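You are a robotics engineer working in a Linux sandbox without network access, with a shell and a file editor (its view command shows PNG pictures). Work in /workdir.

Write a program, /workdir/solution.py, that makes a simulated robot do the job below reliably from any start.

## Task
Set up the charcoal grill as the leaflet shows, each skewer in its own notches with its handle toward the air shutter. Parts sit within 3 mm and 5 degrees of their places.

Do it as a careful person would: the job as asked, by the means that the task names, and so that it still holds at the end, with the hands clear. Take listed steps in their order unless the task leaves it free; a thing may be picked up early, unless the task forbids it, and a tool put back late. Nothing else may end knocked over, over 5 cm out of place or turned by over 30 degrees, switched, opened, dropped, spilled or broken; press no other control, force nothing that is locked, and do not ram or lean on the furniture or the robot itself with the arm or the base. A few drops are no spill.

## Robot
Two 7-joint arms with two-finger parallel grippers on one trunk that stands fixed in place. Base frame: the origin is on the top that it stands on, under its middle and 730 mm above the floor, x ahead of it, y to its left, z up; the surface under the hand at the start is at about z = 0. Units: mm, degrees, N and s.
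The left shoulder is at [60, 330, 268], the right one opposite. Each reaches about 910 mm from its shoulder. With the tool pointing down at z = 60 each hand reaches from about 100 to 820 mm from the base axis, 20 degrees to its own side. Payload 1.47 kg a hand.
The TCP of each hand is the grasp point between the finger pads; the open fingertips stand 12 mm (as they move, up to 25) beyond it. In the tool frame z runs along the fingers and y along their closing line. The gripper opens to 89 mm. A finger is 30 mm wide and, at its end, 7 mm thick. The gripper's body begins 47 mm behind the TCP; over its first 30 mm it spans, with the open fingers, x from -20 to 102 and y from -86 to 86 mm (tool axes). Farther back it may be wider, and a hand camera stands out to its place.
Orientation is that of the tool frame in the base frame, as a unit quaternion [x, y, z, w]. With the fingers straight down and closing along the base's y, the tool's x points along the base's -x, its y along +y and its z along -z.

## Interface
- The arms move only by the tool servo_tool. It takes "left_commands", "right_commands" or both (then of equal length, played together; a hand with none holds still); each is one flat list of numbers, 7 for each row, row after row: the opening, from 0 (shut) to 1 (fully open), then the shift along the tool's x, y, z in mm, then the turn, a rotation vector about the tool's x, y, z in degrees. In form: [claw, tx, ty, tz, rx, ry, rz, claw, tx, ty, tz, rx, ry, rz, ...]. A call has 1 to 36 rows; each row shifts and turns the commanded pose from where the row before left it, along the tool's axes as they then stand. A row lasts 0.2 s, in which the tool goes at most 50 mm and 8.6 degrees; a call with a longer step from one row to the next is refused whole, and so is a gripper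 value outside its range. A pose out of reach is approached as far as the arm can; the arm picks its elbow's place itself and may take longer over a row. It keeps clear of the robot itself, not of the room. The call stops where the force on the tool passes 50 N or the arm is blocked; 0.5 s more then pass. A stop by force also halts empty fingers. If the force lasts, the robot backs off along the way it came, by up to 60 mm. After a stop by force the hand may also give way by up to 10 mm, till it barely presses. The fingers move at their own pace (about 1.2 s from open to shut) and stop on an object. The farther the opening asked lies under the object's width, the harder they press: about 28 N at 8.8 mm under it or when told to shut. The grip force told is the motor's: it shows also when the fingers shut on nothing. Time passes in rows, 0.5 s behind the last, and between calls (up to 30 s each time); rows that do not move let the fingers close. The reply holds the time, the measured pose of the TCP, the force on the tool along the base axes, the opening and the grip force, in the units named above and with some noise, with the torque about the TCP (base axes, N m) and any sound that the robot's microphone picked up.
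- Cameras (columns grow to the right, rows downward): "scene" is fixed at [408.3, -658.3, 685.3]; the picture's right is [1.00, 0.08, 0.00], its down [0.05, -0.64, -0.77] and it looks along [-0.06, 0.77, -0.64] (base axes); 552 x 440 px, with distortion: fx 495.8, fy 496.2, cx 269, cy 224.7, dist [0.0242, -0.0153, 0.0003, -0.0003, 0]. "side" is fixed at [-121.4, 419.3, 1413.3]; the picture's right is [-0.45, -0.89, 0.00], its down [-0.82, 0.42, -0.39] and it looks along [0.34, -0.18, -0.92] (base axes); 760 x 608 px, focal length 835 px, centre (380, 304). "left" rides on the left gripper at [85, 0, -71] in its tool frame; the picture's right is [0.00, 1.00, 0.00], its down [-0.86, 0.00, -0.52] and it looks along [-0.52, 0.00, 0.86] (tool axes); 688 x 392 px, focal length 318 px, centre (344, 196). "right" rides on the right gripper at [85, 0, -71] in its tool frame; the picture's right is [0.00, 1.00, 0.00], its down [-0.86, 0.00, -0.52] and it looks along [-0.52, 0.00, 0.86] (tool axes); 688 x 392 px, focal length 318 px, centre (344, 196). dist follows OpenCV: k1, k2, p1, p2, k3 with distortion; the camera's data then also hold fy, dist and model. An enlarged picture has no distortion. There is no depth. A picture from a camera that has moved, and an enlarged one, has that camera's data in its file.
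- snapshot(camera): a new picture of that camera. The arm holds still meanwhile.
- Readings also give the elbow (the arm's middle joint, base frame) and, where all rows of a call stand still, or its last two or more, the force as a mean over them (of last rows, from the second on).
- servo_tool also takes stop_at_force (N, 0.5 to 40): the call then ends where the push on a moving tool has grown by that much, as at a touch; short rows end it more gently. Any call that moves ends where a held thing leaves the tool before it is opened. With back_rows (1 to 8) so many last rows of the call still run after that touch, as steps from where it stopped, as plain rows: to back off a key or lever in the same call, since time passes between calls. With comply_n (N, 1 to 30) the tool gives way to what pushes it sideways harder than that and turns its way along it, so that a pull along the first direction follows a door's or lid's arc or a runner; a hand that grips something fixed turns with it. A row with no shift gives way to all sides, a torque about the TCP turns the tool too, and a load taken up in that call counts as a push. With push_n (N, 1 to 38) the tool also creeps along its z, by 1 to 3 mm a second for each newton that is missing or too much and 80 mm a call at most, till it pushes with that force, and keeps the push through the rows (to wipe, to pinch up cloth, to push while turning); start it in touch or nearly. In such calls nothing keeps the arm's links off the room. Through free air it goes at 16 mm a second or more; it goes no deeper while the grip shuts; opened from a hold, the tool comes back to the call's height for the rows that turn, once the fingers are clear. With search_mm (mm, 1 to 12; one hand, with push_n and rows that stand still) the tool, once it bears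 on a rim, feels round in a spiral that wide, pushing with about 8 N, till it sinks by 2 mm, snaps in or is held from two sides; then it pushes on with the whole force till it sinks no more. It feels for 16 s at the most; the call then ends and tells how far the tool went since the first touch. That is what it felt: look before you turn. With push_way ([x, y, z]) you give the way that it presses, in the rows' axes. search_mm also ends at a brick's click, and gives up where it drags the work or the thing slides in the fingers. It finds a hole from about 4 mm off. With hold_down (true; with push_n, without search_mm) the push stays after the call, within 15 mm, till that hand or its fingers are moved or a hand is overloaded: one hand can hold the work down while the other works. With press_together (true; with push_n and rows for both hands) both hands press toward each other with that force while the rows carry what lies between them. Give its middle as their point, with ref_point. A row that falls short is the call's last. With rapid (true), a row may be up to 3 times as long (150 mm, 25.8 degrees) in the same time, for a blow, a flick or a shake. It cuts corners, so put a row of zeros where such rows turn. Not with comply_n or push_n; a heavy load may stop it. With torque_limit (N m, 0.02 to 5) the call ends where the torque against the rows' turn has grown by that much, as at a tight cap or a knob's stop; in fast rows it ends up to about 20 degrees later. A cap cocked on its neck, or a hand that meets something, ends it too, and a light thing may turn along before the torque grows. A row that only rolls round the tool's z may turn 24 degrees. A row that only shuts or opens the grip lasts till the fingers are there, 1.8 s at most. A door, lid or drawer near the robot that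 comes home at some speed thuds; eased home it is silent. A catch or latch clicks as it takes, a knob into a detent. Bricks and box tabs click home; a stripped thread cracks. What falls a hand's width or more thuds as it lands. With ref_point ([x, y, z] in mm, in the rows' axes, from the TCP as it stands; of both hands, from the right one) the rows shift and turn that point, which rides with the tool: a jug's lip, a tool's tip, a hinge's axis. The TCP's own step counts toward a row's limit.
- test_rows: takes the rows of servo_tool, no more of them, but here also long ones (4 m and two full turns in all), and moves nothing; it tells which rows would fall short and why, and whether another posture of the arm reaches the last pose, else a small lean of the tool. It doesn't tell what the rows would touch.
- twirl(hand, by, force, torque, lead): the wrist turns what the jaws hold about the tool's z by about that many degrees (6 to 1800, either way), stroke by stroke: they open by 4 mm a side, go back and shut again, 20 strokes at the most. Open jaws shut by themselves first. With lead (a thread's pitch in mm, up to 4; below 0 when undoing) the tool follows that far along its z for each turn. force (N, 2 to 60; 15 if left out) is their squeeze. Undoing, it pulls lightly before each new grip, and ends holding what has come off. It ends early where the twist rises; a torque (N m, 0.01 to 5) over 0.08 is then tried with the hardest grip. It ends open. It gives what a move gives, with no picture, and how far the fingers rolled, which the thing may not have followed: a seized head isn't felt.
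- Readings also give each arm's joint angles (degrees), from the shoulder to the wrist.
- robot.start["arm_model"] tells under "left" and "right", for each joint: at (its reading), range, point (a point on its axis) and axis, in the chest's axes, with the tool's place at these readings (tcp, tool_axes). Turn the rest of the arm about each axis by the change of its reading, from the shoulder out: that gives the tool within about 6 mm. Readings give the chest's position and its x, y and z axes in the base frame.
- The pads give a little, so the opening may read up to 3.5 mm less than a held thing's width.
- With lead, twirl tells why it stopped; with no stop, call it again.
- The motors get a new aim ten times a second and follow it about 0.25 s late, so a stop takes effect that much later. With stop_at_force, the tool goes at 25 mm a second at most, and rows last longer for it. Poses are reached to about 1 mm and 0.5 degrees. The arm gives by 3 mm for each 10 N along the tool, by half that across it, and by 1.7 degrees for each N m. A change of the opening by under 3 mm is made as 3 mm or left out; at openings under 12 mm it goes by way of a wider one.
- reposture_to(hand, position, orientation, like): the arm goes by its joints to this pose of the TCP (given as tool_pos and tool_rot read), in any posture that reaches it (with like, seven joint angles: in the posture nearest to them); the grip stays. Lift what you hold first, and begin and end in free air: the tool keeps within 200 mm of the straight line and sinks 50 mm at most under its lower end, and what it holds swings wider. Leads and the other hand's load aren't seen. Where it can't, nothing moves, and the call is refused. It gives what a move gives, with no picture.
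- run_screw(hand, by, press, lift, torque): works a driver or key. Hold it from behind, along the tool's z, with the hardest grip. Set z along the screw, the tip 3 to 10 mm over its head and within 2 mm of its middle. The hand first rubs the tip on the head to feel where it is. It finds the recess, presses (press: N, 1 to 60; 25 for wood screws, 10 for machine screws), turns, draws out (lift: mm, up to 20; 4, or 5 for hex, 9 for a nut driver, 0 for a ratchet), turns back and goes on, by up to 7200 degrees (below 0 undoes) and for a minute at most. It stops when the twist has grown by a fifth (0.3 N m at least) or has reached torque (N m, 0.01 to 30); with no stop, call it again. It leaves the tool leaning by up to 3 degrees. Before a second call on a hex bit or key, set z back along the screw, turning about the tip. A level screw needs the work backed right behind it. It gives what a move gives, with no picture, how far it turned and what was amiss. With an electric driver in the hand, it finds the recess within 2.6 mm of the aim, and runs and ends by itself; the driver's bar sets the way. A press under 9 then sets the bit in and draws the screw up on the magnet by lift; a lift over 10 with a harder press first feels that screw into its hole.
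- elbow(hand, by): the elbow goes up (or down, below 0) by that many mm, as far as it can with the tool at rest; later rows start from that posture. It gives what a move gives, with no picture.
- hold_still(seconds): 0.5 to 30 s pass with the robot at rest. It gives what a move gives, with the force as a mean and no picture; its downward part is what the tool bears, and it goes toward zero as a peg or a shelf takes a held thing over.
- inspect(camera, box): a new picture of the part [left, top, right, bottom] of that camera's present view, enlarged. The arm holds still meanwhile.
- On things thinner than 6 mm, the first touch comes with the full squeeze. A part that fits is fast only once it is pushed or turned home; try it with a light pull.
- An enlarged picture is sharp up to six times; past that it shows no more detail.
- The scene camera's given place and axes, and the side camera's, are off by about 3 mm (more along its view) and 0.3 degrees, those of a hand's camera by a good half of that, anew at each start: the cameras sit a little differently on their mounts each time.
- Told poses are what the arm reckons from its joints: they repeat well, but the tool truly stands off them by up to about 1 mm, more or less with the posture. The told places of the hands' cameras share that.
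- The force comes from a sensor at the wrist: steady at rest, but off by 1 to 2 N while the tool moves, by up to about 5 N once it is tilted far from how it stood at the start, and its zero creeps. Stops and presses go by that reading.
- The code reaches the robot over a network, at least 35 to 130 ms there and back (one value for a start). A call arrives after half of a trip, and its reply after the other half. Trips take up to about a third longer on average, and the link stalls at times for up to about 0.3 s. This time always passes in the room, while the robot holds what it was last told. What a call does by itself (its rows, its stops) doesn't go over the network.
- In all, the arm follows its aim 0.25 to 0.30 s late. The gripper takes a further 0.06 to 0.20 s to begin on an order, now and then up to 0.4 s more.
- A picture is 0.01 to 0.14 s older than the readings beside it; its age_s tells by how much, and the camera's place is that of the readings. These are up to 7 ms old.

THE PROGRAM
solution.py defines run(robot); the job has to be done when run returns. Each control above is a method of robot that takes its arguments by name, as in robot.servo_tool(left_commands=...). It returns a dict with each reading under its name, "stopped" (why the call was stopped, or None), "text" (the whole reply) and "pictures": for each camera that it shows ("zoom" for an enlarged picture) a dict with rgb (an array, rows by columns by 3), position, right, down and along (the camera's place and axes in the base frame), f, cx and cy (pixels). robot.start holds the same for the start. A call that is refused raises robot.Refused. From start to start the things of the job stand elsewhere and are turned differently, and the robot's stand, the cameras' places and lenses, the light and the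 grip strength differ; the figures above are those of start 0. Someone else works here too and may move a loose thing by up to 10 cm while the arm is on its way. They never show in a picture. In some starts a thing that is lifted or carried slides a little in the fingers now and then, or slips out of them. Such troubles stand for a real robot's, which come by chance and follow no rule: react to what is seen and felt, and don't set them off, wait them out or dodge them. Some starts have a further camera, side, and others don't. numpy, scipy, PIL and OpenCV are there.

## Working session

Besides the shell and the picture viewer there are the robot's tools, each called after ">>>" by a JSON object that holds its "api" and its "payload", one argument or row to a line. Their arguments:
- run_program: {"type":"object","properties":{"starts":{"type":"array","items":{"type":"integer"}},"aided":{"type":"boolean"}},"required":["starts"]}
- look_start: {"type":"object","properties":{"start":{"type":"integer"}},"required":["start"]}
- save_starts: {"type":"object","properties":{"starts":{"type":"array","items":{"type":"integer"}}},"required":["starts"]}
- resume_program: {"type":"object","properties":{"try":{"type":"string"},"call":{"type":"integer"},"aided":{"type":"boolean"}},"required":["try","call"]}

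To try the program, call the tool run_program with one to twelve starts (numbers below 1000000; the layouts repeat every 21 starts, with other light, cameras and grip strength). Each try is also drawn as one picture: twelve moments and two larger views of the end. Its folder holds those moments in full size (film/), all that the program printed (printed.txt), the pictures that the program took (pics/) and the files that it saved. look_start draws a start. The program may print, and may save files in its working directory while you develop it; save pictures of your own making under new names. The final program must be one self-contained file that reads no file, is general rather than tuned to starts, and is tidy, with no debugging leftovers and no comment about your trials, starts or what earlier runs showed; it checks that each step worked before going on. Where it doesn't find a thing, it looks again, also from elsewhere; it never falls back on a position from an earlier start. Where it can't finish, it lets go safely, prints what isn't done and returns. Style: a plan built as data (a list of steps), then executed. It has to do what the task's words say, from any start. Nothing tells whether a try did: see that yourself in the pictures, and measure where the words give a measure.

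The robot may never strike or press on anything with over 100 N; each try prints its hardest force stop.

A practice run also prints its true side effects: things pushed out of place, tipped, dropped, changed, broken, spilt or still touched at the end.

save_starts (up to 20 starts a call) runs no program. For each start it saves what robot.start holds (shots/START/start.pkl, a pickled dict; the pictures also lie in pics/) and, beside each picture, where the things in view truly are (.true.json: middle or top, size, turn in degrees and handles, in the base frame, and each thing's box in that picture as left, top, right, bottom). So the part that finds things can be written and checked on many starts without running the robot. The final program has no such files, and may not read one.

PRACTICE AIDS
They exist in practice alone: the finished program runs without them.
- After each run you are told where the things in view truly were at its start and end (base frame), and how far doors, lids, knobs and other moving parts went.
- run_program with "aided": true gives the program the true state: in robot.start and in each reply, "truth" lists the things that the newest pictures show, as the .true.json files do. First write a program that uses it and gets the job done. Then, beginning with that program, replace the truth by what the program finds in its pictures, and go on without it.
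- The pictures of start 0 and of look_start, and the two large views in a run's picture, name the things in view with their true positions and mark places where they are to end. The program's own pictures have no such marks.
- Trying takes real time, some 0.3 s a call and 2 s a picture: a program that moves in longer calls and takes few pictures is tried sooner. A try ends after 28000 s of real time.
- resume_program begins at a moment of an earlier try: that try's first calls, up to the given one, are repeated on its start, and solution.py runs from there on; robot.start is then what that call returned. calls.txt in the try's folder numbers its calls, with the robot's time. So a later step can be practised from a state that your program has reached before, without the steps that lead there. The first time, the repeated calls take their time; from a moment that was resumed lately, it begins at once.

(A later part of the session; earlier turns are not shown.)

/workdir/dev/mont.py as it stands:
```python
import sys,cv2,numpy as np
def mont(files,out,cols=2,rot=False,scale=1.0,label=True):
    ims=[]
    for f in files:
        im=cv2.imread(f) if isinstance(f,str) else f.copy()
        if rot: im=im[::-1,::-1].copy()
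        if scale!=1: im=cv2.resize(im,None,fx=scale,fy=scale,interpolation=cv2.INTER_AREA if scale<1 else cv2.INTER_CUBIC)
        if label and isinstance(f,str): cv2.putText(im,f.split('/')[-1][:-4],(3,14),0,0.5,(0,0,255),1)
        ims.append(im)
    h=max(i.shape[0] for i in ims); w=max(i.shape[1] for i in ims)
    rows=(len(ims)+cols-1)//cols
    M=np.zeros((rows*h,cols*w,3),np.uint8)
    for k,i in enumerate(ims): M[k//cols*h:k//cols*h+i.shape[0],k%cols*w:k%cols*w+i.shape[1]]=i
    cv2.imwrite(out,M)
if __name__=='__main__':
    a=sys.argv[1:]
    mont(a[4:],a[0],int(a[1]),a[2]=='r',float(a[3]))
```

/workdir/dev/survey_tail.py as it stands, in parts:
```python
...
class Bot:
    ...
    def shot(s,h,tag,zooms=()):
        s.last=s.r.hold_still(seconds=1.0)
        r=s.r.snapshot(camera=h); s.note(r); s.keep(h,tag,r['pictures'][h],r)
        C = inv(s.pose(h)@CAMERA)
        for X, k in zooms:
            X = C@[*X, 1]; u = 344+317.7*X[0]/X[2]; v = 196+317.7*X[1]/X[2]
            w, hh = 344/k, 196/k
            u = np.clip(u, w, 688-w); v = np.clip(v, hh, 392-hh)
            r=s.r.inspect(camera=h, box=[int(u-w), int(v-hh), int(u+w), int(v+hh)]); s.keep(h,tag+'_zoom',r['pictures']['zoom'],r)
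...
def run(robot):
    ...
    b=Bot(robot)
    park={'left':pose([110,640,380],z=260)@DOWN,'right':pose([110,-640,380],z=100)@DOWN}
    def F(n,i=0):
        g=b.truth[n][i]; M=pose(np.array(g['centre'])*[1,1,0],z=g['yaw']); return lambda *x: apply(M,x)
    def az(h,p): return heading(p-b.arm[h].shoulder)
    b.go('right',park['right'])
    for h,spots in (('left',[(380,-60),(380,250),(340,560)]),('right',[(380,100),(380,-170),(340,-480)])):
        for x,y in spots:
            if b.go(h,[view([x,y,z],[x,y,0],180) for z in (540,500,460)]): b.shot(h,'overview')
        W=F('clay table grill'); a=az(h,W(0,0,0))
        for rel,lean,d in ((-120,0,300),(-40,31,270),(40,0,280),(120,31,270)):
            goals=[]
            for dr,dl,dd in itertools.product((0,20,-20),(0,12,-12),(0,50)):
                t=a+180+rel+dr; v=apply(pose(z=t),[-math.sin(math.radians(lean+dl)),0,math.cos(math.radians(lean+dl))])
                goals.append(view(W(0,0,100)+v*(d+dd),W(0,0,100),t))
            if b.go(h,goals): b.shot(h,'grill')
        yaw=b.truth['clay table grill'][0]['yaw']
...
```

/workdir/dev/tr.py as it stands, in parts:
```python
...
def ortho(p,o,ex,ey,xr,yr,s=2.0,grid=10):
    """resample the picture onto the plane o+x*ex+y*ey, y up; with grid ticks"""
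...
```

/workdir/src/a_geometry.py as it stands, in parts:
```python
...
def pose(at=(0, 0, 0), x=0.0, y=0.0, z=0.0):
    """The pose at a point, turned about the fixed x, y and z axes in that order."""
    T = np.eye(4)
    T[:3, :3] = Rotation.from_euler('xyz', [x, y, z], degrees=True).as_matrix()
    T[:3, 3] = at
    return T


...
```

>>> {"api": "run_program", "payload": {
  "starts": [12,13,14,15,16,17,18,19,20],
  "aided": true
}}

```text
start 12: the program ran to its end; ended at 149 s after 105 calls; force stops 0; side effects: none; picture: runs/009_start12/film.png
truly, at the start (base frame, mm): clay table grill middle [253.0, 187.0, 62.0], turned 178.0 degrees; iron fire grate middle [238.0, 508.0, 16.0], turned 79.0 degrees; air shutter middle [398.0, 24.0, 4.0], turned 85.0 degrees; notched rail middle [453.0, 380.0, 12.0], turned -96.0 degrees; charcoal stick middle [418.0, -277.0, 13.0], turned -116.0 degrees; notched rail middle [399.0, 450.0, 20.0], turned -90.0 degrees; charcoal stick middle [644.0, -204.0, 13.0], turned 147.0 degrees; chicken skewer middle [216.0, -174.0, 21.0], turned -76.0 degrees; pepper skewer middle [229.0, -258.0, 21.0], turned 72.0 degrees; meatball skewer middle [150.0, -92.0, 21.0], turned -105.0 degrees; shutter stand middle [406.0, -65.0, 20.0], turned -67.0 degrees; skewer plate middle [230.0, -171.0, 5.0], turned -76.0 degrees; leaflet middle [620.0, 276.0, 133.0], turned -94.0 degrees
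truly, at the end (base frame, mm): clay table grill middle [253.0, 187.0, 62.0], turned 178.0 degrees; iron fire grate middle [238.0, 508.0, 16.0], turned 79.0 degrees; air shutter middle [398.0, 24.0, 4.0], turned 85.0 degrees; notched rail middle [453.0, 380.0, 12.0], turned -96.0 degrees; charcoal stick middle [418.0, -277.0, 13.0], turned -116.0 degrees; notched rail middle [399.0, 450.0, 20.0], turned -90.0 degrees; charcoal stick middle [644.0, -204.0, 13.0], turned 147.0 degrees; chicken skewer middle [216.0, -174.0, 21.0], turned -76.0 degrees; pepper skewer middle [229.0, -258.0, 21.0], turned 72.0 degrees; meatball skewer middle [150.0, -92.0, 21.0], turned -105.0 degrees
NO WAY right

start 13: the program ran to its end; ended at 151 s after 99 calls; force stops 0; side effects: none; picture: runs/009_start13/film.png
truly, at the start (base frame, mm): clay table grill middle [263.0, 246.0, 62.0], turned -84.0 degrees; iron fire grate middle [229.0, 600.0, 16.0], turned -86.0 degrees; air shutter middle [460.0, -122.0, 4.0], turned -66.0 degrees; notched rail middle [414.0, 536.0, 20.0], turned -87.0 degrees; charcoal stick middle [440.0, 193.0, 13.0], turned -96.0 degrees; notched rail middle [461.0, 539.0, 20.0], turned -87.0 degrees; charcoal stick middle [643.0, 97.0, 13.0], turned -172.0 degrees; chicken skewer middle [196.0, -123.0, 21.0], turned -18.0 degrees; pepper skewer middle [305.0, -242.0, 13.0], turned -21.0 degrees; meatball skewer middle [149.0, 12.0, 21.0], turned 111.0 degrees; shutter stand middle [445.0, 15.0, 20.0], turned -90.0 degrees; skewer plate middle [216.0, -65.0, 5.0], turned -74.0 degrees; leaflet middle [633.0, 482.0, 133.0], turned -92.0 degrees; rail holder middle [437.0, 537.0, 9.0], turned -87.0 degrees
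truly, at the end (base frame, mm): clay table grill middle [263.0, 246.0, 62.0], turned -84.0 degrees; iron fire grate middle [229.0, 600.0, 16.0], turned -86.0 degrees; air shutter middle [460.0, -122.0, 4.0], turned -66.0 degrees; notched rail middle [414.0, 536.0, 20.0], turned -87.0 degrees; charcoal stick middle [440.0, 193.0, 13.0], turned -96.0 degrees; notched rail middle [461.0, 539.0, 20.0], turned -87.0 degrees; charcoal stick middle [643.0, 97.0, 13.0], turned -172.0 degrees; chicken skewer middle [196.0, -123.0, 21.0], turned -18.0 degrees; pepper skewer middle [305.0, -242.0, 13.0], turned -21.0 degrees; meatball skewer middle [149.0, 12.0, 21.0], turned 111.0 degrees
NO WAY right
REFUSED right it found no way there; nothing moved [ 58.   6.   3. 110.  32.  47. -67.] [  69.   35.    0.   60.    7.   94. -142.]
NO WAY right
NO WAY right

start 14: the program ran to its end; ended at 162 s after 104 calls; force stops 0; side effects: none; picture: runs/009_start14/film.png
truly, at the start (base frame, mm): clay table grill middle [274.0, 257.0, 62.0], turned -90.0 degrees; iron fire grate middle [247.0, 591.0, 16.0], turned 71.0 degrees; air shutter middle [447.0, 216.0, 4.0], turned 73.0 degrees; notched rail middle [396.0, 551.0, 20.0], turned -86.0 degrees; charcoal stick middle [584.0, 136.0, 13.0], turned 168.0 degrees; notched rail middle [444.0, 554.0, 20.0], turned -86.0 degrees; charcoal stick middle [544.0, -112.0, 13.0], turned 99.0 degrees; chicken skewer middle [176.0, 53.0, 13.0], turned 94.0 degrees; pepper skewer middle [414.0, -162.0, 13.0], turned 169.0 degrees; meatball skewer middle [164.0, -62.0, 19.0], turned 132.0 degrees; shutter stand middle [445.0, 15.0, 20.0], turned -90.0 degrees; skewer plate middle [255.0, -92.0, 5.0], turned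 -89.0 degrees; rail holder middle [420.0, 552.0, 9.0], turned -86.0 degrees; leaflet middle [626.0, 519.0, 133.0], turned -84.0 degrees
truly, at the end (base frame, mm): clay table grill middle [274.0, 257.0, 62.0], turned -90.0 degrees; iron fire grate middle [247.0, 591.0, 16.0], turned 71.0 degrees; air shutter middle [447.0, 216.0, 4.0], turned 73.0 degrees; notched rail middle [396.0, 551.0, 20.0], turned -86.0 degrees; charcoal stick middle [584.0, 136.0, 13.0], turned 168.0 degrees; notched rail middle [444.0, 554.0, 20.0], turned -86.0 degrees; charcoal stick middle [544.0, -112.0, 13.0], turned 99.0 degrees; chicken skewer middle [176.0, 53.0, 13.0], turned 94.0 degrees; pepper skewer middle [414.0, -162.0, 13.0], turned 169.0 degrees; meatball skewer middle [164.0, -62.0, 19.0], turned 132.0 degrees
NO WAY right
REFUSED right it found no way there; nothing moved [ 58.   9.   4. 107.  31.  47. -67.] [  67.   37.    0.   58.   10.   92. -123.]
REFUSED right it found no way there; nothing moved [  69.   40.   -1.   52.    8.   97. -142.] [  65.   38.    0.   57.   23.   96. -114.]
NO WAY right

start 15: the program ran to its end; ended at 154 s after 105 calls; force stops 0; side effects: none; picture: runs/009_start15/film.png
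truly, at the start (base frame, mm): clay table grill middle [325.0, 191.0, 62.0], turned 173.0 degrees; iron fire grate middle [219.0, 480.0, 16.0], turned 93.0 degrees; air shutter middle [622.0, 47.0, 4.0], turned 136.0 degrees; notched rail middle [457.0, 476.0, 12.0], turned -92.0 degrees; charcoal stick middle [412.0, -206.0, 13.0], turned -86.0 degrees; notched rail middle [394.0, 443.0, 20.0], turned -94.0 degrees; charcoal stick middle [624.0, -196.0, 13.0], turned 43.0 degrees; chicken skewer middle [204.0, -108.0, 21.0], turned 38.0 degrees; pepper skewer middle [261.0, 32.0, 13.0], turned 72.0 degrees; meatball skewer middle [262.0, -309.0, 13.0], turned 82.0 degrees; leaflet middle [626.0, 392.0, 133.0], turned -90.0 degrees; rail holder middle [370.0, 444.0, 9.0], turned -94.0 degrees; shutter stand middle [445.0, -85.0, 20.0], turned -90.0 degrees; skewer plate middle [246.0, -147.0, 5.0], turned -100.0 degrees
truly, at the end (base frame, mm): clay table grill middle [325.0, 191.0, 62.0], turned 173.0 degrees; iron fire grate middle [219.0, 480.0, 16.0], turned 93.0 degrees; air shutter middle [622.0, 47.0, 4.0], turned 136.0 degrees; notched rail middle [457.0, 476.0, 12.0], turned -92.0 degrees; charcoal stick middle [412.0, -206.0, 13.0], turned -86.0 degrees; notched rail middle [394.0, 443.0, 20.0], turned -94.0 degrees; charcoal stick middle [624.0, -196.0, 13.0], turned 43.0 degrees; chicken skewer middle [204.0, -108.0, 21.0], turned 38.0 degrees; pepper skewer middle [261.0, 32.0, 13.0], turned 72.0 degrees; meatball skewer middle [262.0, -309.0, 13.0], turned 82.0 degrees

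start 16: the program ran to its end; ended at 165 s after 110 calls; force stops 0; side effects: none; picture: runs/009_start16/film.png
truly, at the start (base frame, mm): clay table grill middle [291.0, -177.0, 62.0], turned -95.0 degrees; iron fire grate middle [153.0, 145.0, 16.0], turned -15.0 degrees; air shutter middle [523.0, -198.0, 4.0], turned -53.0 degrees; notched rail middle [468.0, 27.0, 12.0], turned 88.0 degrees; charcoal stick middle [499.0, -523.0, 13.0], turned 139.0 degrees; notched rail middle [131.0, -160.0, 12.0], turned -84.0 degrees; charcoal stick middle [628.0, -302.0, 13.0], turned -98.0 degrees; chicken skewer middle [150.0, -447.0, 13.0], turned -97.0 degrees; pepper skewer middle [256.0, -586.0, 19.0], turned -136.0 degrees; meatball skewer middle [273.0, -370.0, 21.0], turned 90.0 degrees; leaflet middle [635.0, 84.0, 133.0], turned -92.0 degrees; rail holder middle [375.0, 150.0, 9.0], turned -90.0 degrees; shutter stand middle [445.0, -385.0, 20.0], turned -90.0 degrees
truly, at the end (base frame, mm): clay table grill middle [291.0, -177.0, 62.0], turned -95.0 degrees; iron fire grate middle [153.0, 145.0, 16.0], turned -15.0 degrees; air shutter middle [523.0, -198.0, 4.0], turned -53.0 degrees; notched rail middle [468.0, 27.0, 12.0], turned 88.0 degrees; charcoal stick middle [499.0, -523.0, 13.0], turned 139.0 degrees; notched rail middle [131.0, -160.0, 12.0], turned -84.0 degrees; charcoal stick middle [628.0, -302.0, 13.0], turned -98.0 degrees; chicken skewer middle [150.0, -447.0, 13.0], turned -97.0 degrees; pepper skewer middle [256.0, -586.0, 19.0], turned -136.0 degrees; meatball skewer middle [273.0, -370.0, 21.0], turned 90.0 degrees

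start 17: the program ran to its end; ended at 158 s after 106 calls; force stops 0; side effects: none; picture: runs/009_start17/film.png
truly, at the start (base frame, mm): clay table grill middle [247.0, 142.0, 62.0], turned -77.0 degrees; iron fire grate middle [205.0, 469.0, 16.0], turned 88.0 degrees; air shutter middle [452.0, 221.0, 4.0], turned -124.0 degrees; notched rail middle [470.0, 550.0, 12.0], turned -95.0 degrees; charcoal stick middle [422.0, 58.0, 13.0], turned -93.0 degrees; notched rail middle [383.0, 494.0, 20.0], turned -92.0 degrees; charcoal stick middle [527.0, 1.0, 13.0], turned 168.0 degrees; chicken skewer middle [258.0, -186.0, 21.0], turned -66.0 degrees; pepper skewer middle [522.0, -289.0, 13.0], turned 98.0 degrees; meatball skewer middle [272.0, -107.0, 21.0], turned -79.0 degrees; shutter stand middle [445.0, -85.0, 20.0], turned -90.0 degrees; skewer plate middle [299.0, -170.0, 5.0], turned -79.0 degrees; leaflet middle [611.0, 455.0, 133.0], turned -91.0 degrees; rail holder middle [359.0, 494.0, 9.0], turned -92.0 degrees
truly, at the end (base frame, mm): clay table grill middle [247.0, 142.0, 62.0], turned -77.0 degrees; iron fire grate middle [205.0, 469.0, 16.0], turned 88.0 degrees; air shutter middle [452.0, 221.0, 4.0], turned -124.0 degrees; notched rail middle [470.0, 550.0, 12.0], turned -95.0 degrees; charcoal stick middle [422.0, 58.0, 13.0], turned -93.0 degrees; notched rail middle [383.0, 494.0, 20.0], turned -92.0 degrees; charcoal stick middle [527.0, 1.0, 13.0], turned 168.0 degrees; chicken skewer middle [258.0, -186.0, 21.0], turned -66.0 degrees; pepper skewer middle [522.0, -289.0, 13.0], turned 98.0 degrees; meatball skewer middle [272.0, -107.0, 21.0], turned -79.0 degrees
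NO WAY right

start 18: the program ran to its end; ended at 150 s after 104 calls; force stops 0; side effects: none; picture: runs/009_start18/film.png
truly, at the start (base frame, mm): clay table grill middle [257.0, 177.0, 62.0], turned 178.0 degrees; iron fire grate middle [156.0, 553.0, 16.0], turned 49.0 degrees; air shutter middle [315.0, 0.0, 13.0], turned 134.0 degrees; notched rail middle [452.0, 495.0, 12.0], turned -91.0 degrees; charcoal stick middle [420.0, -106.0, 13.0], turned -16.0 degrees; notched rail middle [362.0, 491.0, 20.0], turned -92.0 degrees; charcoal stick middle [512.0, 161.0, 13.0], turned 149.0 degrees; chicken skewer middle [479.0, -244.0, 13.0], turned 37.0 degrees; pepper skewer middle [214.0, -77.0, 21.0], turned -156.0 degrees; meatball skewer middle [229.0, -207.0, 13.0], turned -89.0 degrees; shutter stand middle [445.0, 15.0, 20.0], turned -90.0 degrees; leaflet middle [628.0, 456.0, 133.0], turned -92.0 degrees; rail holder middle [338.0, 492.0, 9.0], turned -92.0 degrees; skewer plate middle [276.0, -64.0, 5.0], turned -91.0 degrees
truly, at the end (base frame, mm): clay table grill middle [288.0, 233.0, 62.0], turned 179.0 degrees; iron fire grate middle [156.0, 553.0, 16.0], turned 49.0 degrees; air shutter middle [315.0, 0.0, 13.0], turned 134.0 degrees; notched rail middle [452.0, 495.0, 12.0], turned -91.0 degrees; charcoal stick middle [420.0, -106.0, 13.0], turned -16.0 degrees; notched rail middle [362.0, 491.0, 20.0], turned -92.0 degrees; charcoal stick middle [512.0, 161.0, 13.0], turned 149.0 degrees; chicken skewer middle [479.0, -244.0, 13.0], turned 37.0 degrees; pepper skewer middle [214.0, -77.0, 21.0], turned -156.0 degrees; meatball skewer middle [229.0, -207.0, 13.0], turned -89.0 degrees
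NO WAY right

start 19: the program ran to its end; ended at 159 s after 109 calls; force stops 0; side effects: none; picture: runs/009_start19/film.png
truly, at the start (base frame, mm): clay table grill middle [331.0, 199.0, 62.0], turned -5.0 degrees; iron fire grate middle [164.0, 621.0, 16.0], turned 42.0 degrees; air shutter middle [548.0, -44.0, 4.0], turned -180.0 degrees; notched rail middle [424.0, 561.0, 12.0], turned -86.0 degrees; charcoal stick middle [406.0, -101.0, 13.0], turned -88.0 degrees; notched rail middle [373.0, 553.0, 20.0], turned -89.0 degrees; charcoal stick middle [537.0, -152.0, 13.0], turned 17.0 degrees; chicken skewer middle [151.0, -69.0, 21.0], turned -82.0 degrees; pepper skewer middle [328.0, -231.0, 13.0], turned 155.0 degrees; meatball skewer middle [229.0, 37.0, 21.0], turned 97.0 degrees; shutter stand middle [479.0, 1.0, 20.0], turned -88.0 degrees; skewer plate middle [219.0, -54.0, 5.0], turned -89.0 degrees
truly, at the end (base frame, mm): clay table grill middle [331.0, 199.0, 62.0], turned -5.0 degrees; iron fire grate middle [164.0, 621.0, 16.0], turned 42.0 degrees; air shutter middle [548.0, -44.0, 4.0], turned -180.0 degrees; notched rail middle [424.0, 561.0, 12.0], turned -86.0 degrees; charcoal stick middle [406.0, -101.0, 13.0], turned -88.0 degrees; notched rail middle [373.0, 553.0, 20.0], turned -89.0 degrees; charcoal stick middle [537.0, -152.0, 13.0], turned 17.0 degrees; chicken skewer middle [151.0, -69.0, 21.0], turned -82.0 degrees; pepper skewer middle [328.0, -231.0, 13.0], turned 155.0 degrees; meatball skewer middle [229.0, 37.0, 21.0], turned 97.0 degrees

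start 20: the program ran to its end; ended at 149 s after 106 calls; force stops 0; side effects: none; picture: runs/009_start20/film.png
truly, at the start (base frame, mm): clay table grill middle [340.0, 152.0, 62.0], turned 89.0 degrees; iron fire grate middle [193.0, 498.0, 16.0], turned 98.0 degrees; air shutter middle [165.0, 203.0, 4.0], turned 168.0 degrees; notched rail middle [333.0, 448.0, 20.0], turned -88.0 degrees; charcoal stick middle [443.0, -340.0, 13.0], turned -78.0 degrees; notched rail middle [381.0, 450.0, 20.0], turned -88.0 degrees; charcoal stick middle [458.0, -195.0, 13.0], turned -98.0 degrees; chicken skewer middle [200.0, -164.0, 21.0], turned -102.0 degrees; pepper skewer middle [197.0, -320.0, 13.0], turned 28.0 degrees; meatball skewer middle [544.0, -142.0, 13.0], turned -173.0 degrees; skewer plate middle [265.0, -199.0, 5.0], turned -118.0 degrees; shutter stand middle [445.0, -85.0, 20.0], turned -90.0 degrees
truly, at the end (base frame, mm): clay table grill middle [340.0, 152.0, 62.0], turned 89.0 degrees; iron fire grate middle [193.0, 498.0, 16.0], turned 98.0 degrees; air shutter middle [165.0, 203.0, 4.0], turned 168.0 degrees; notched rail middle [333.0, 448.0, 20.0], turned -88.0 degrees; charcoal stick middle [443.0, -340.0, 13.0], turned -78.0 degrees; notched rail middle [381.0, 450.0, 20.0], turned -88.0 degrees; charcoal stick middle [458.0, -195.0, 13.0], turned -98.0 degrees; chicken skewer middle [200.0, -164.0, 21.0], turned -102.0 degrees; pepper skewer middle [197.0, -320.0, 13.0], turned 28.0 degrees; meatball skewer middle [544.0, -142.0, 13.0], turned -173.0 degrees
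NO WAY right
```

```bash
cd /workdir; ls runs; cat > dev/sv.py <<'E'
import pickle,glob,numpy as np
def path(i): return sorted(glob.glob(f'/workdir/runs/00[789]_start{i}/survey.pkl'))[-1]
def load(i): return pickle.load(open(path(i),'rb'))
E
cat > /tmp/a.py <<'E'
import sys; sys.path.insert(0,'dev')
from sv import *
import cv2
from mont import mont
ims=[]
for i in range(21):
    d=load(i)
    t=d['truth']
    print(i,[ (s['centre'],s.get('yaw'),s.get('tilt'),s['size']) for s in t['air shutter']], len(d['log']), 'side' in d['start']['pictures'])
    for e in d['log']:
        if e['tag']=='leaflet_zoom':
            im=e['shot']['rgb'][:,:,::-1].copy(); cv2.putText(im,str(i),(5,40),0,1.4,(0,0,255),3); ims.append(im)
print(len(ims))
mont(ims,'v/m.png',4,False,0.6)
E
python3 /tmp/a.py
```

```text
003_start0
004_start0
005_start9
006_start9
007_start0
007_start9
008_start1
008_start10
008_start11
008_start2
008_start3
008_start4
008_start5
008_start6
008_start7
008_start8
009_start12
009_start13
009_start14
009_start15
009_start16
009_start17
009_start18
009_start19
009_start20
0 [([613.0, -119.0, 4.0], -63.0, 73, [64.0, 26.0, 92.0])] 31 True
1 [([544.0, 183.0, 4.0], 26.0, 73, [64.0, 26.0, 92.0])] 32 True
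2 [([415.0, 130.0, 4.0], -174.0, 73, [64.0, 26.0, 92.0])] 31 True
3 [([401.0, -239.0, 4.0], 66.0, 73, [64.0, 26.0, 92.0])] 32 True
4 [([611.0, 153.0, 4.0], -55.0, 73, [64.0, 26.0, 92.0])] 32 True
5 [([522.0, 180.0, 4.0], 4.0, 73, [64.0, 26.0, 92.0])] 32 True
6 [([255.0, -235.0, 4.0], 141.0, 73, [64.0, 26.0, 92.0])] 28 True
7 [([502.0, 17.0, 4.0], -158.0, 73, [64.0, 26.0, 92.0])] 32 True
8 [([570.0, 71.0, 4.0], 172.0, 73, [64.0, 26.0, 92.0])] 32 True
9 [([145.0, 26.0, 4.0], 44.0, 73, [64.0, 26.0, 92.0])] 32 True
10 [([577.0, -33.0, 4.0], 154.0, 73, [64.0, 26.0, 92.0])] 27 True
11 [([518.0, 135.0, 4.0], 132.0, 73, [64.0, 26.0, 92.0])] 32 True
12 [([398.0, 24.0, 4.0], 85.0, 73, [64.0, 26.0, 92.0])] 32 True
13 [([460.0, -122.0, 4.0], -66.0, 73, [64.0, 26.0, 92.0])] 29 True
14 [([447.0, 216.0, 4.0], 73.0, 73, [64.0, 26.0, 92.0])] 30 True
15 [([622.0, 47.0, 4.0], 136.0, 73, [64.0, 26.0, 92.0])] 33 True
16 [([523.0, -198.0, 4.0], -53.0, 73, [64.0, 26.0, 92.0])] 33 True
17 [([452.0, 221.0, 4.0], -124.0, 73, [64.0, 26.0, 92.0])] 32 True
18 [([315.0, 0.0, 13.0], 134.0, 73, [64.0, 26.0, 92.0])] 32 True
19 [([548.0, -44.0, 4.0], -180.0, 73, [64.0, 26.0, 92.0])] 33 True
20 [([165.0, 203.0, 4.0], 168.0, 73, [64.0, 26.0, 92.0])] 32 True
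18
```

View /workdir/v/m.png

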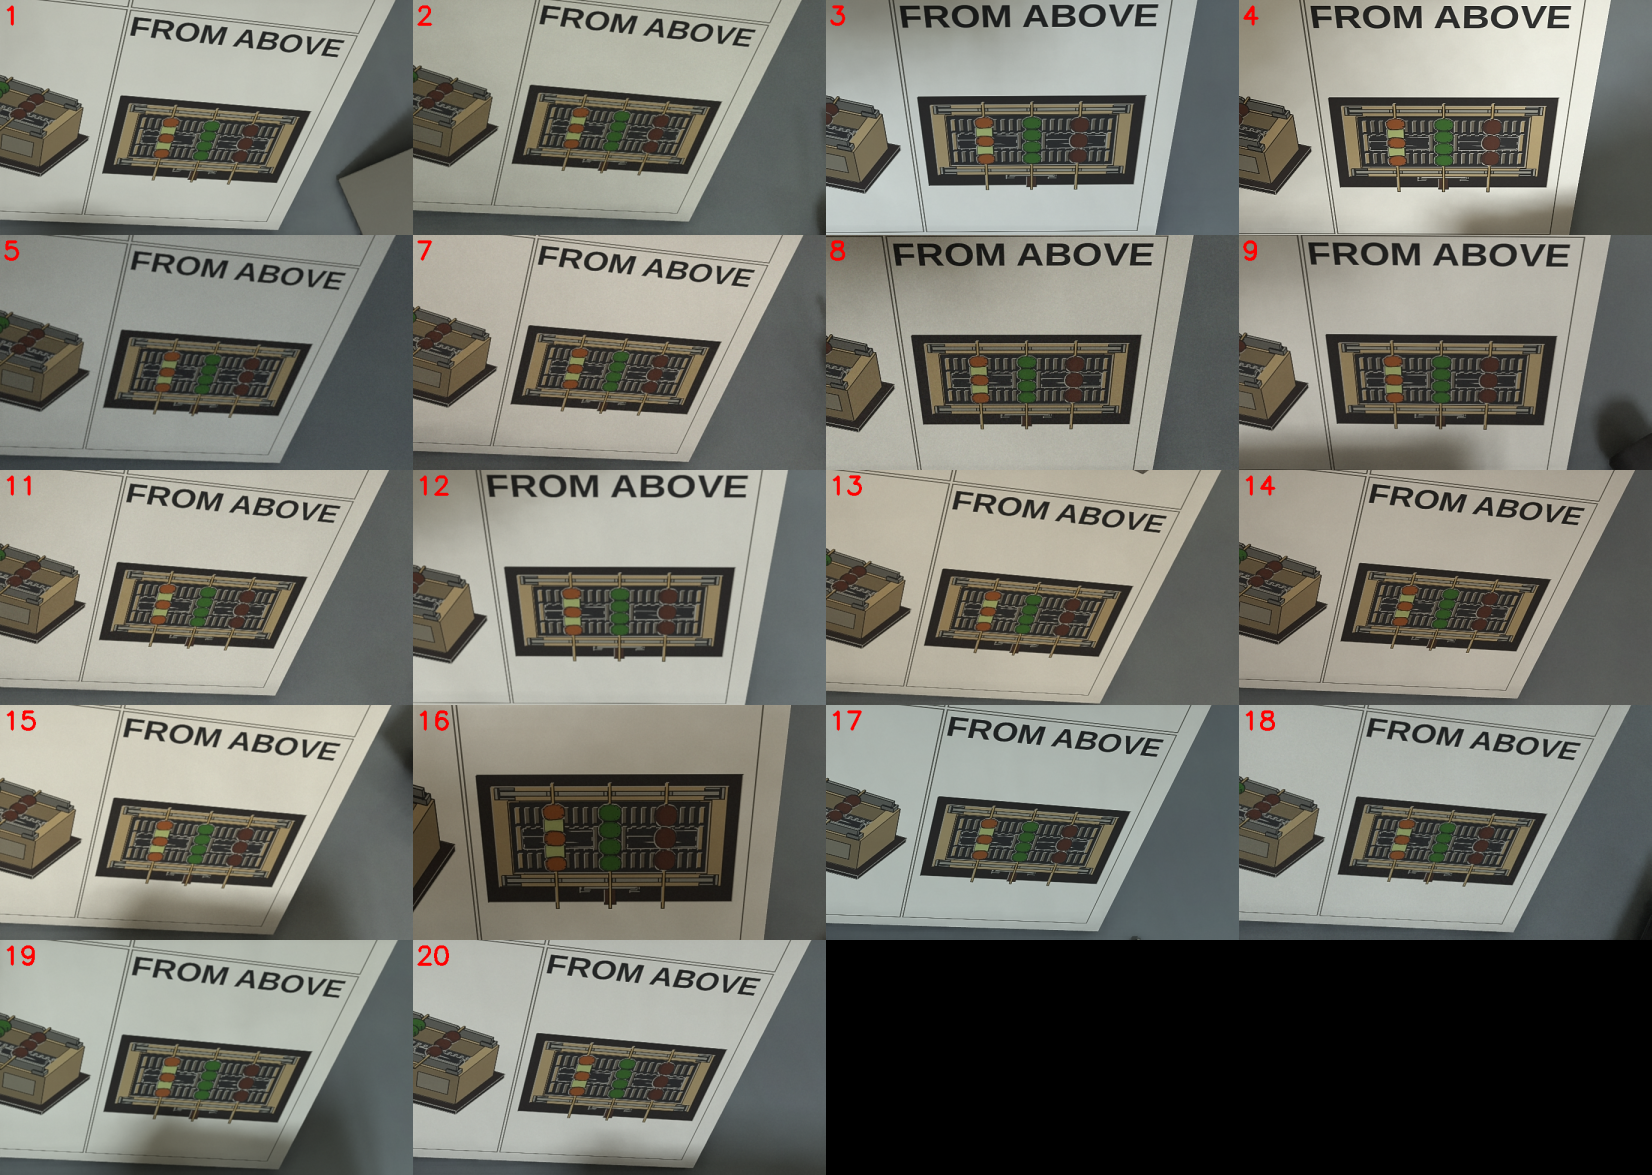

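```bash
cd /workdir; cat > /tmp/a.py <<'E'
import sys; sys.path.insert(0,'dev')
from sv import *
import cv2
from mont import mont
ims=[]
for i in (6,10,18):
    d=load(i)
    print(i,list(d['truth']), d['truth'].get('leaflet'))
    for e in d['log']:
        if e['tag']=='overview':
            im=e['shot']['rgb'][::-1,::-1,::-1].copy(); cv2.putText(im,str(i)+e['hand'],(5,40),0,1.,(0,0,255),2); ims.append(im)
mont(ims,'v/m.png',3,False,0.75)
E
python3 /tmp/a.py; cat dev/geofit.py; cat dev/g1.py
```

```text
6 ['clay table grill', 'iron fire grate', 'air shutter', 'notched rail', 'charcoal stick', 'chicken skewer', 'pepper skewer', 'meatball skewer', 'skewer plate', 'shutter stand', 'rail holder', 'leaflet'] [{'name': 'leaflet', 'centre': [623.0, 536.0, 133.0], 'size': [420.0, 193.0, 265.0], 'yaw': -89.0, 'tilt': 0, 'foot_top_z': [0.0, 265.0]}]
10 ['clay table grill', 'iron fire grate', 'air shutter', 'notched rail', 'charcoal stick', 'chicken skewer', 'pepper skewer', 'meatball skewer', 'skewer plate', 'shutter stand', 'rail holder', 'leaflet'] [{'name': 'leaflet', 'centre': [604.0, 565.0, 133.0], 'size': [420.0, 193.0, 265.0], 'yaw': -87.0, 'tilt': 0, 'foot_top_z': [0.0, 265.0]}]
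18 ['clay table grill', 'iron fire grate', 'air shutter', 'notched rail', 'charcoal stick', 'chicken skewer', 'pepper skewer', 'meatball skewer', 'shutter stand', 'leaflet', 'rail holder', 'skewer plate'] [{'name': 'leaflet', 'centre': [628.0, 456.0, 133.0], 'size': [420.0, 193.0, 265.0], 'yaw': -92.0, 'tilt': 0, 'foot_top_z': [0.0, 265.0]}]
import sys; sys.path.insert(0,'/workdir/dev')
exec(open('/workdir/src/a_geometry.py').read())
import tr
CAMERA = frame([85, 0, -71], [0, 1, 0], [-.856, 0, -.517], [-.517, 0, .856])
class Solid:
    def __init__(s, boxes, spacing=3.0, counts=None):
        s.boxes=np.array(boxes); rows=[]; I=np.eye(3); s.counts=[]; ids=[]
        for bi,b in enumerate(s.boxes):
            for k,s1,s2 in itertools.product(range(3),(1,-1),(1,-1)):
                i,j=(k+1)%3,(k+2)%3; half=b[3+k]-b[6]-0.5
                n=counts[len(s.counts)] if counts else (max(1,int(2*half/spacing)) if half>1 else 0)
                s.counts.append(n)
                a=np.tile(np.concatenate([b[:3]+s1*b[3+i]*I[i]+s2*b[3+j]*I[j],I[k],s1*I[i],s2*I[j],b[6:]]),(n,1)); a[:,k]+=((np.arange(n)+.5)/max(n,1)*2-1)*half; rows.append(a)
        r=np.vstack(rows); s.P,s.t,s.n1,s.n2,s.r=r[:,:3],r[:,3:6],r[:,6:9],r[:,9:12],r[:,12:]
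    def outline(s,eye,vis=True):
        v=eye-s.P; f1=(v*s.n1).sum(1)>0; f2=(v*s.n2).sum(1)>0; b=s.n1+s.n2
        side=unit(np.cross(s.t,v)); side*=np.sign((side*b).sum(1))[:,None]
        P=s.P+s.r*(np.where((f1^f2)[:,None],side,unit(b))-b)
        return P,s.t,vis and (f1|f2)&~hidden_by(s.boxes,s.P+0.05*b,eye)
def fingers(w):
    lift=math.sqrt(55**2-(w/2-8.9)**2)-30
    return np.array(mirrored(box(15.5,(w/2,w/2+7),(lift-41,lift)),'y')+mirrored(box(15.5,(w/2-6,w/2+30),(-60,lift-38)),'y')+mirrored(box(12,(w/2,w/2+14),(lift-41,lift-10)),'y'))
class Pic:
    def __init__(s,f,cam):
        p=tr.loadpic(f); s.name=f; s.told=frame(p['position'],p['right'],p['down'],p['along']); s.f=p['f']; s.c=np.array([p['cx'],p['cy']])-.5
        s.rgb=p['rgb']; s.img=cv2.GaussianBlur(np.sqrt(p['rgb'].astype(np.float32)*255),(0,0),0.8); s.cam=cam; s.w=88.8
    def proj(s,X): return X[...,:2]/X[...,2:]*s.f+s.c
    def match(s,uv,n,reach):
        k=np.arange(-reach-1,reach+1.01,0.5); t=n[:,::-1]*[1,-1]
        prof=0
        for a in (-2,0,2):
            m=(uv[:,None]+k[None,:,None]*n[:,None]+a*t[:,None]).astype(np.float32)
            prof=prof+cv2.remap(s.img,m[...,0],m[...,1],cv2.INTER_CUBIC,borderMode=cv2.BORDER_REPLICATE)/3
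        g=norm(prof[:,2:]-prof[:,:-2],axis=-1); k=k[1:-1]
        peak=(g[:,1:-1]>=g[:,2:])&(g[:,1:-1]>=g[:,:-2])
        i=(peak*np.sqrt(g[:,1:-1])*np.exp(-.5*(k[1:-1]/reach*1.5)**2)).argmax(1)+1; r=np.arange(len(i))
        a,b,c=g[r,i-1],g[r,i],g[r,i+1]
        return k[i]+0.5*np.clip((a-c)/(2*(a-2*b+c)-1e-9),-.5,.5), b*peak[r,i-1]
def fit(make,par,free,groups,fix,reaches,fitcam=True,posesig=(1e3,1e3,.01,.01,.01,1e3),jit=(.5,.5,.5,.05,.05,.05),spacing=3.0):
    """groups: list of [T, pics]"""
    pics=[(gi,p) for gi,g in enumerate(groups) for p in g[1]]; cams=sorted({p.cam for _,p in pics})
    keys=sorted({tuple(p.told[:3,3].round(-1)) for _,p in pics}); J0={k:np.zeros(6) for k in keys}
    par0=dict(par); T0=[g[0].copy() for g in groups]
    for reach in reaches:
        S=Solid(make(par),spacing); D=[Solid(make({**par,k:par[k]+.01}),counts=S.counts) for k in free]
        o1=len(free); o2=o1+6*len(groups); o3=o2+6*len(cams); N=o3+6*len(keys); H=np.zeros((N,N)); g=np.zeros(N); res=[]
        for gi,p in pics:
            key=tuple(p.told[:3,3].round(-1)); C=p.told@nudge(fix.setdefault(p.cam,np.zeros(6))+J0[key]); M=inv(C)@groups[gi][0]; eye=inv(M)[:3,3]
            P,t,ok=S.outline(eye); X=apply(M,P); uv=p.proj(X)
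            ok&=(X[:,2]>20)&(uv[:,0]>4)&(uv[:,0]<683)&(uv[:,1]>4)&(uv[:,1]<387)&~hidden_by(fingers(p.w),apply(CAMERA,X),CAMERA[:3,3],3)
            if ok.sum()<3: continue
            P,X,uv=P[ok],X[ok],uv[ok]; d=p.proj(apply(M,P+.1*t[ok]))-uv; n=unit(d)[:,::-1]*[1,-1]
            sc=X[:,2]/p.f; e,st=p.match(uv,n,max(2,int(reach/np.median(sc)))); e=e*sc
            gc=np.c_[n,-(n*X[:,:2]/X[:,2:]).sum(1)]; gp=gc@M[:3,:3]; J=np.zeros((len(e),N))
            for i,Dk in enumerate(D): J[:,i]=((Dk.outline(eye,False)[0][ok]-P)*gp).sum(1)/.01
            J[:,o1+6*gi:o1+6*gi+6]=np.c_[gp,np.radians(np.cross(P,gp))]
            jc=-np.c_[gc,np.radians(np.cross(X,gc))]; ci=cams.index(p.cam); ki=keys.index(key)
            J[:,o2+6*ci:o2+6*ci+6]=jc; J[:,o3+6*ki:o3+6*ki+6]=jc
            w=np.clip((st-1.5)/6,0,1)/(1+(e/(reach*.3))**2)**2/(0.6**2+(sc*1.0)**2)*(norm(d,axis=1)*sc>.03)
            H+=J.T@(w[:,None]*J); g+=J.T@(w*e); res.append((p,uv,n,e/sc,w,e))
        pr=np.r_[np.full(o1,10.),np.tile(posesig,len(groups)),np.tile([1.,1.,1.,.2,.2,.2] if fitcam else [1e-3]*6,len(cams)),np.tile(jit,len(keys))]
        cur=np.concatenate([[par[k]-par0[k] for k in free]]+[offset(a,b[0]) for a,b in zip(T0,groups)]+[fix[c]*fitcam for c in cams]+[J0[k] for k in keys])
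        x=np.linalg.solve(H+np.diag(pr**-2.),g-cur/pr**2); sd=np.sqrt(np.diag(inv(H+np.diag(pr**-2.))))
        for i,k in enumerate(free): par[k]+=x[i]
        for gi,gr in enumerate(groups): gr[0]=gr[0]@nudge(x[o1+6*gi:o1+6*gi+6])
        for i,c in enumerate(cams): fix[c]=fix[c]+x[o2+6*i:o2+6*i+6]
        for i,k in enumerate(keys): J0[k]=J0[k]+x[o3+6*i:o3+6*i+6]
    np.set_printoptions(precision=2,suppress=True,linewidth=200)
    print({k:(round(float(par[k]),2),round(float(sd[i]),2)) for i,k in enumerate(free)}); print(fix)
    for gr in groups: print(gr[0][:3,3],Rotation.from_matrix(gr[0][:3,:3]).as_euler('xyz',degrees=True))
    print('jit rms',np.sqrt(np.mean([v**2 for v in J0.values()],0)),'res',np.median(np.abs(np.concatenate([r[5] for r in res]))))
    return res
def draw(res):
    out=[]
    for p,uv,n,e,w,_ in res:
        im=p.rgb[:,:,::-1].copy()
        for a,b,ww in zip(uv,n,w):
            t=b[::-1]*[1,-1]*2; cv2.line(im,tuple(((a-t)*16).astype(int)),tuple(((a+t)*16).astype(int)),(0,255,0) if ww>.3 else (0,0,255),1,cv2.LINE_AA,4)
        out.append(im)
    return out
from geofit import *
from mont import mont
import glob
par=dict(yo=3,bz=12.5,ox=135,oy=67,ix=117,iy=49,top=112,lx=103,lz=62,fz=31,r=1.5,k0=108,k1=126,k2=131,ky0=50.5,ky1=65.5,kt=4,kz=123,gx0=24,gx1=37,gx2=32.6,gy0=71.3,gy1=75.3,gz=62,ax0=58,ax1=118,az0=42,az1=92,vx=21,vz0=38,vz1=60,bx=150,by=86,br=1.5,kc=121)
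def make(p):
    g=type('o',(),p)
    return [box(g.bx,g.by,(0,g.bz),g.br)]+[b+[0,g.yo,0,0,0,0,0] for b in (mirrored(box(g.ox,(g.iy,g.oy),(g.bz+.1,g.top),g.r),'y')+mirrored(box((g.ix,g.ox),g.iy,(g.bz+.1,g.top),g.r),'x')
      +[box(g.ix+1,g.iy+1,(g.bz,g.fz))]+mirrored(box((g.lx,g.ix+1),g.iy+1,(g.fz+.1,g.lz),g.r),'x')
      +mirrored(box((g.k0,g.k1),(g.ky0,g.ky0+g.kt),(g.top+.1,g.kz)),'xy')+mirrored(box((g.k0,g.k1),(g.ky1-g.kt,g.ky1),(g.top+.1,g.kz)),'xy')+mirrored(box((g.k1,g.k2),(g.ky0,g.ky1),(g.top+.1,g.kz)),'xy')
      +mirrored(box((g.gx0,g.gx1),(-g.gy1,-g.gy0),(g.bz+.1,g.gz)),'x')+mirrored(box((g.gx2,g.gx1),(-g.gy0,-g.oy-.1),(g.bz+.1,g.gz)),'x')
      +mirrored(box((g.ax0,g.ax1),(-g.oy-.2,-g.oy+1),(g.az0,g.az1)),'x')+[box(g.vx,(-g.oy-.2,-g.oy+1),(g.vz0,g.vz1))])]
d='/workdir/runs/006_start9/pics/'
g9=[pose([281,180,0],z=-1),[Pic(f,'r9') for f in sorted(glob.glob(d+'*.png')) if 9<=int(f[-len(f.split('/')[-1]):][:3])<=38]+[Pic(f,'r9') for f in sorted(glob.glob('/workdir/runs/005_start9/pics/04[0-8]*.png'))]]
g0=[pose([278,135,0],z=-97),[Pic(f,'l0') for f in sorted(glob.glob('/workdir/runs/004_start0/pics/*.png')) if 4<=int(f.split('/')[-1][:3])<=14]]
fix={}
ps=(.3,.3,.01,.01,.01,.4)
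fit(make,par,[],[g9,g0],fix,[6,6,5,4,3,3],posesig=ps)
g9[0]=pose([281,180,0],z=-1);g0[0]=pose([277.6,135,0],z=-97)
res=fit(make,par,[k for k in par if k not in('kc','r','br')],[g9,g0],fix,[4,4,3,3,3,2,2,2,1.5,1.5,1.2,1.2],posesig=ps)
ims=draw(res); names=[r[0].name.split('/')[-1][:3] for r in res]
mont([ims[names.index(k)] for k in ('010','020','025','026','033','038','006','008')],'/workdir/v/m.png',2)
```

View /workdir/v/m.png

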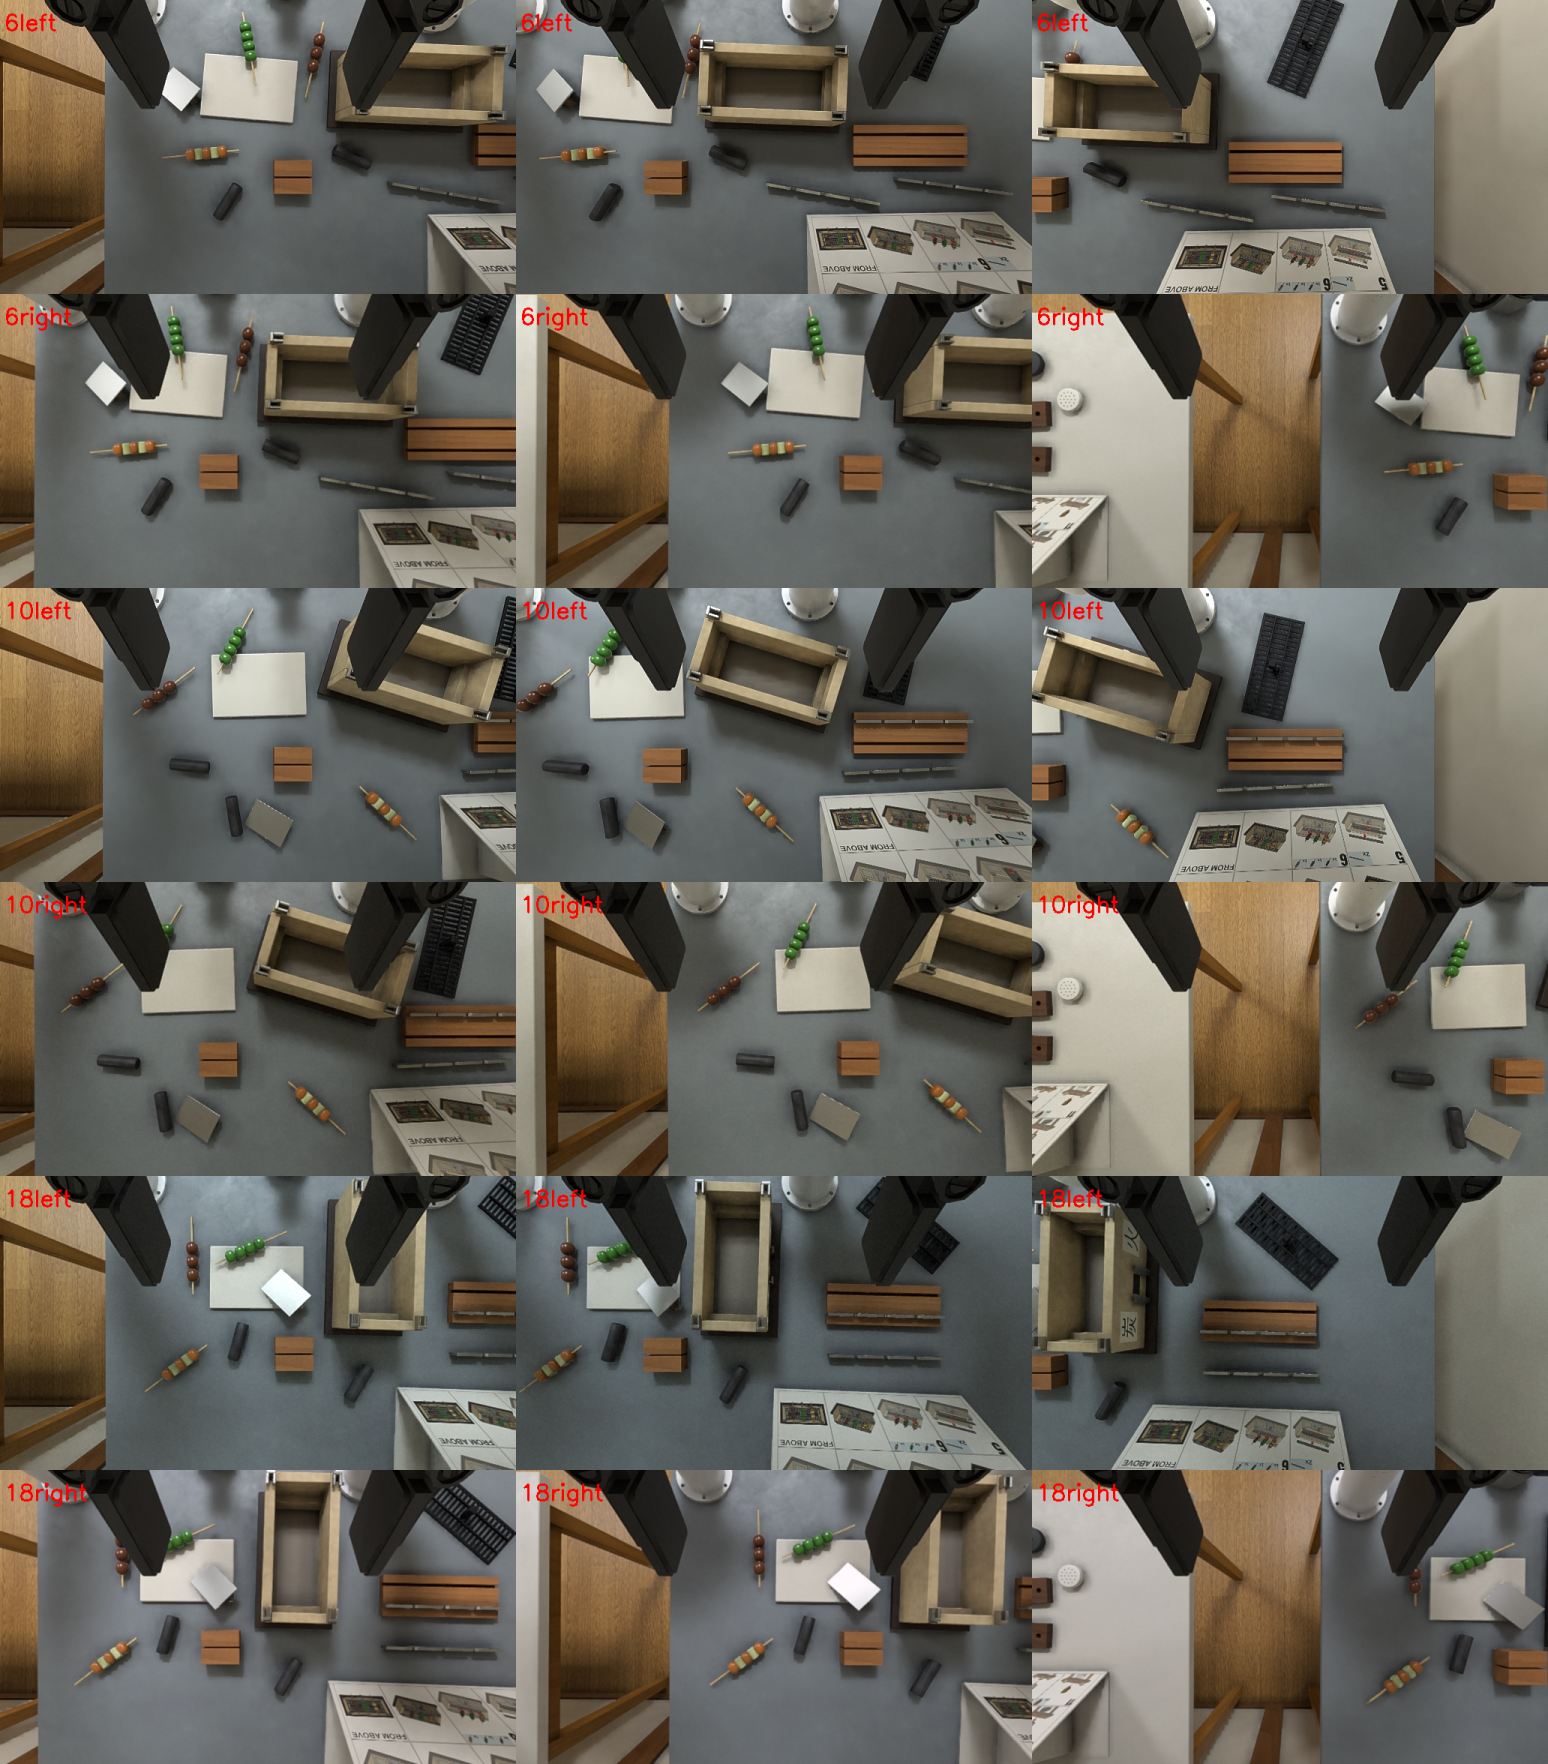

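```bash
cd /workdir; cat > /tmp/a.py <<'E'
import sys; sys.path.insert(0,'dev')
exec(open('src/a_geometry.py').read())
from sv import *
import tr
from mont import mont
ims=[]
for i in (16,4):
    d=load(i); t=d['truth']['leaflet'][0]
    L=pose([*t['centre'][:2],0],z=t['yaw'])@pose([0,-96.5,0],x=54)
    for e in d['log']:
        if e['tag']=='leaflet_zoom':
            p={k:(np.array(v) if isinstance(v,(list,tuple)) else v) for k,v in e['shot'].items()}
            im=tr.ortho(p,L[:3,3],L[:3,0],L[:3,1],(100,205),(35,100),s=14,grid=0)
            im=(255*(im/255.)**0.55).astype(np.uint8)
            ims.append(im)
mont(ims,'v/m.png',1,False,1)
E
python3 /tmp/a.py
```

```text
(no output)
```

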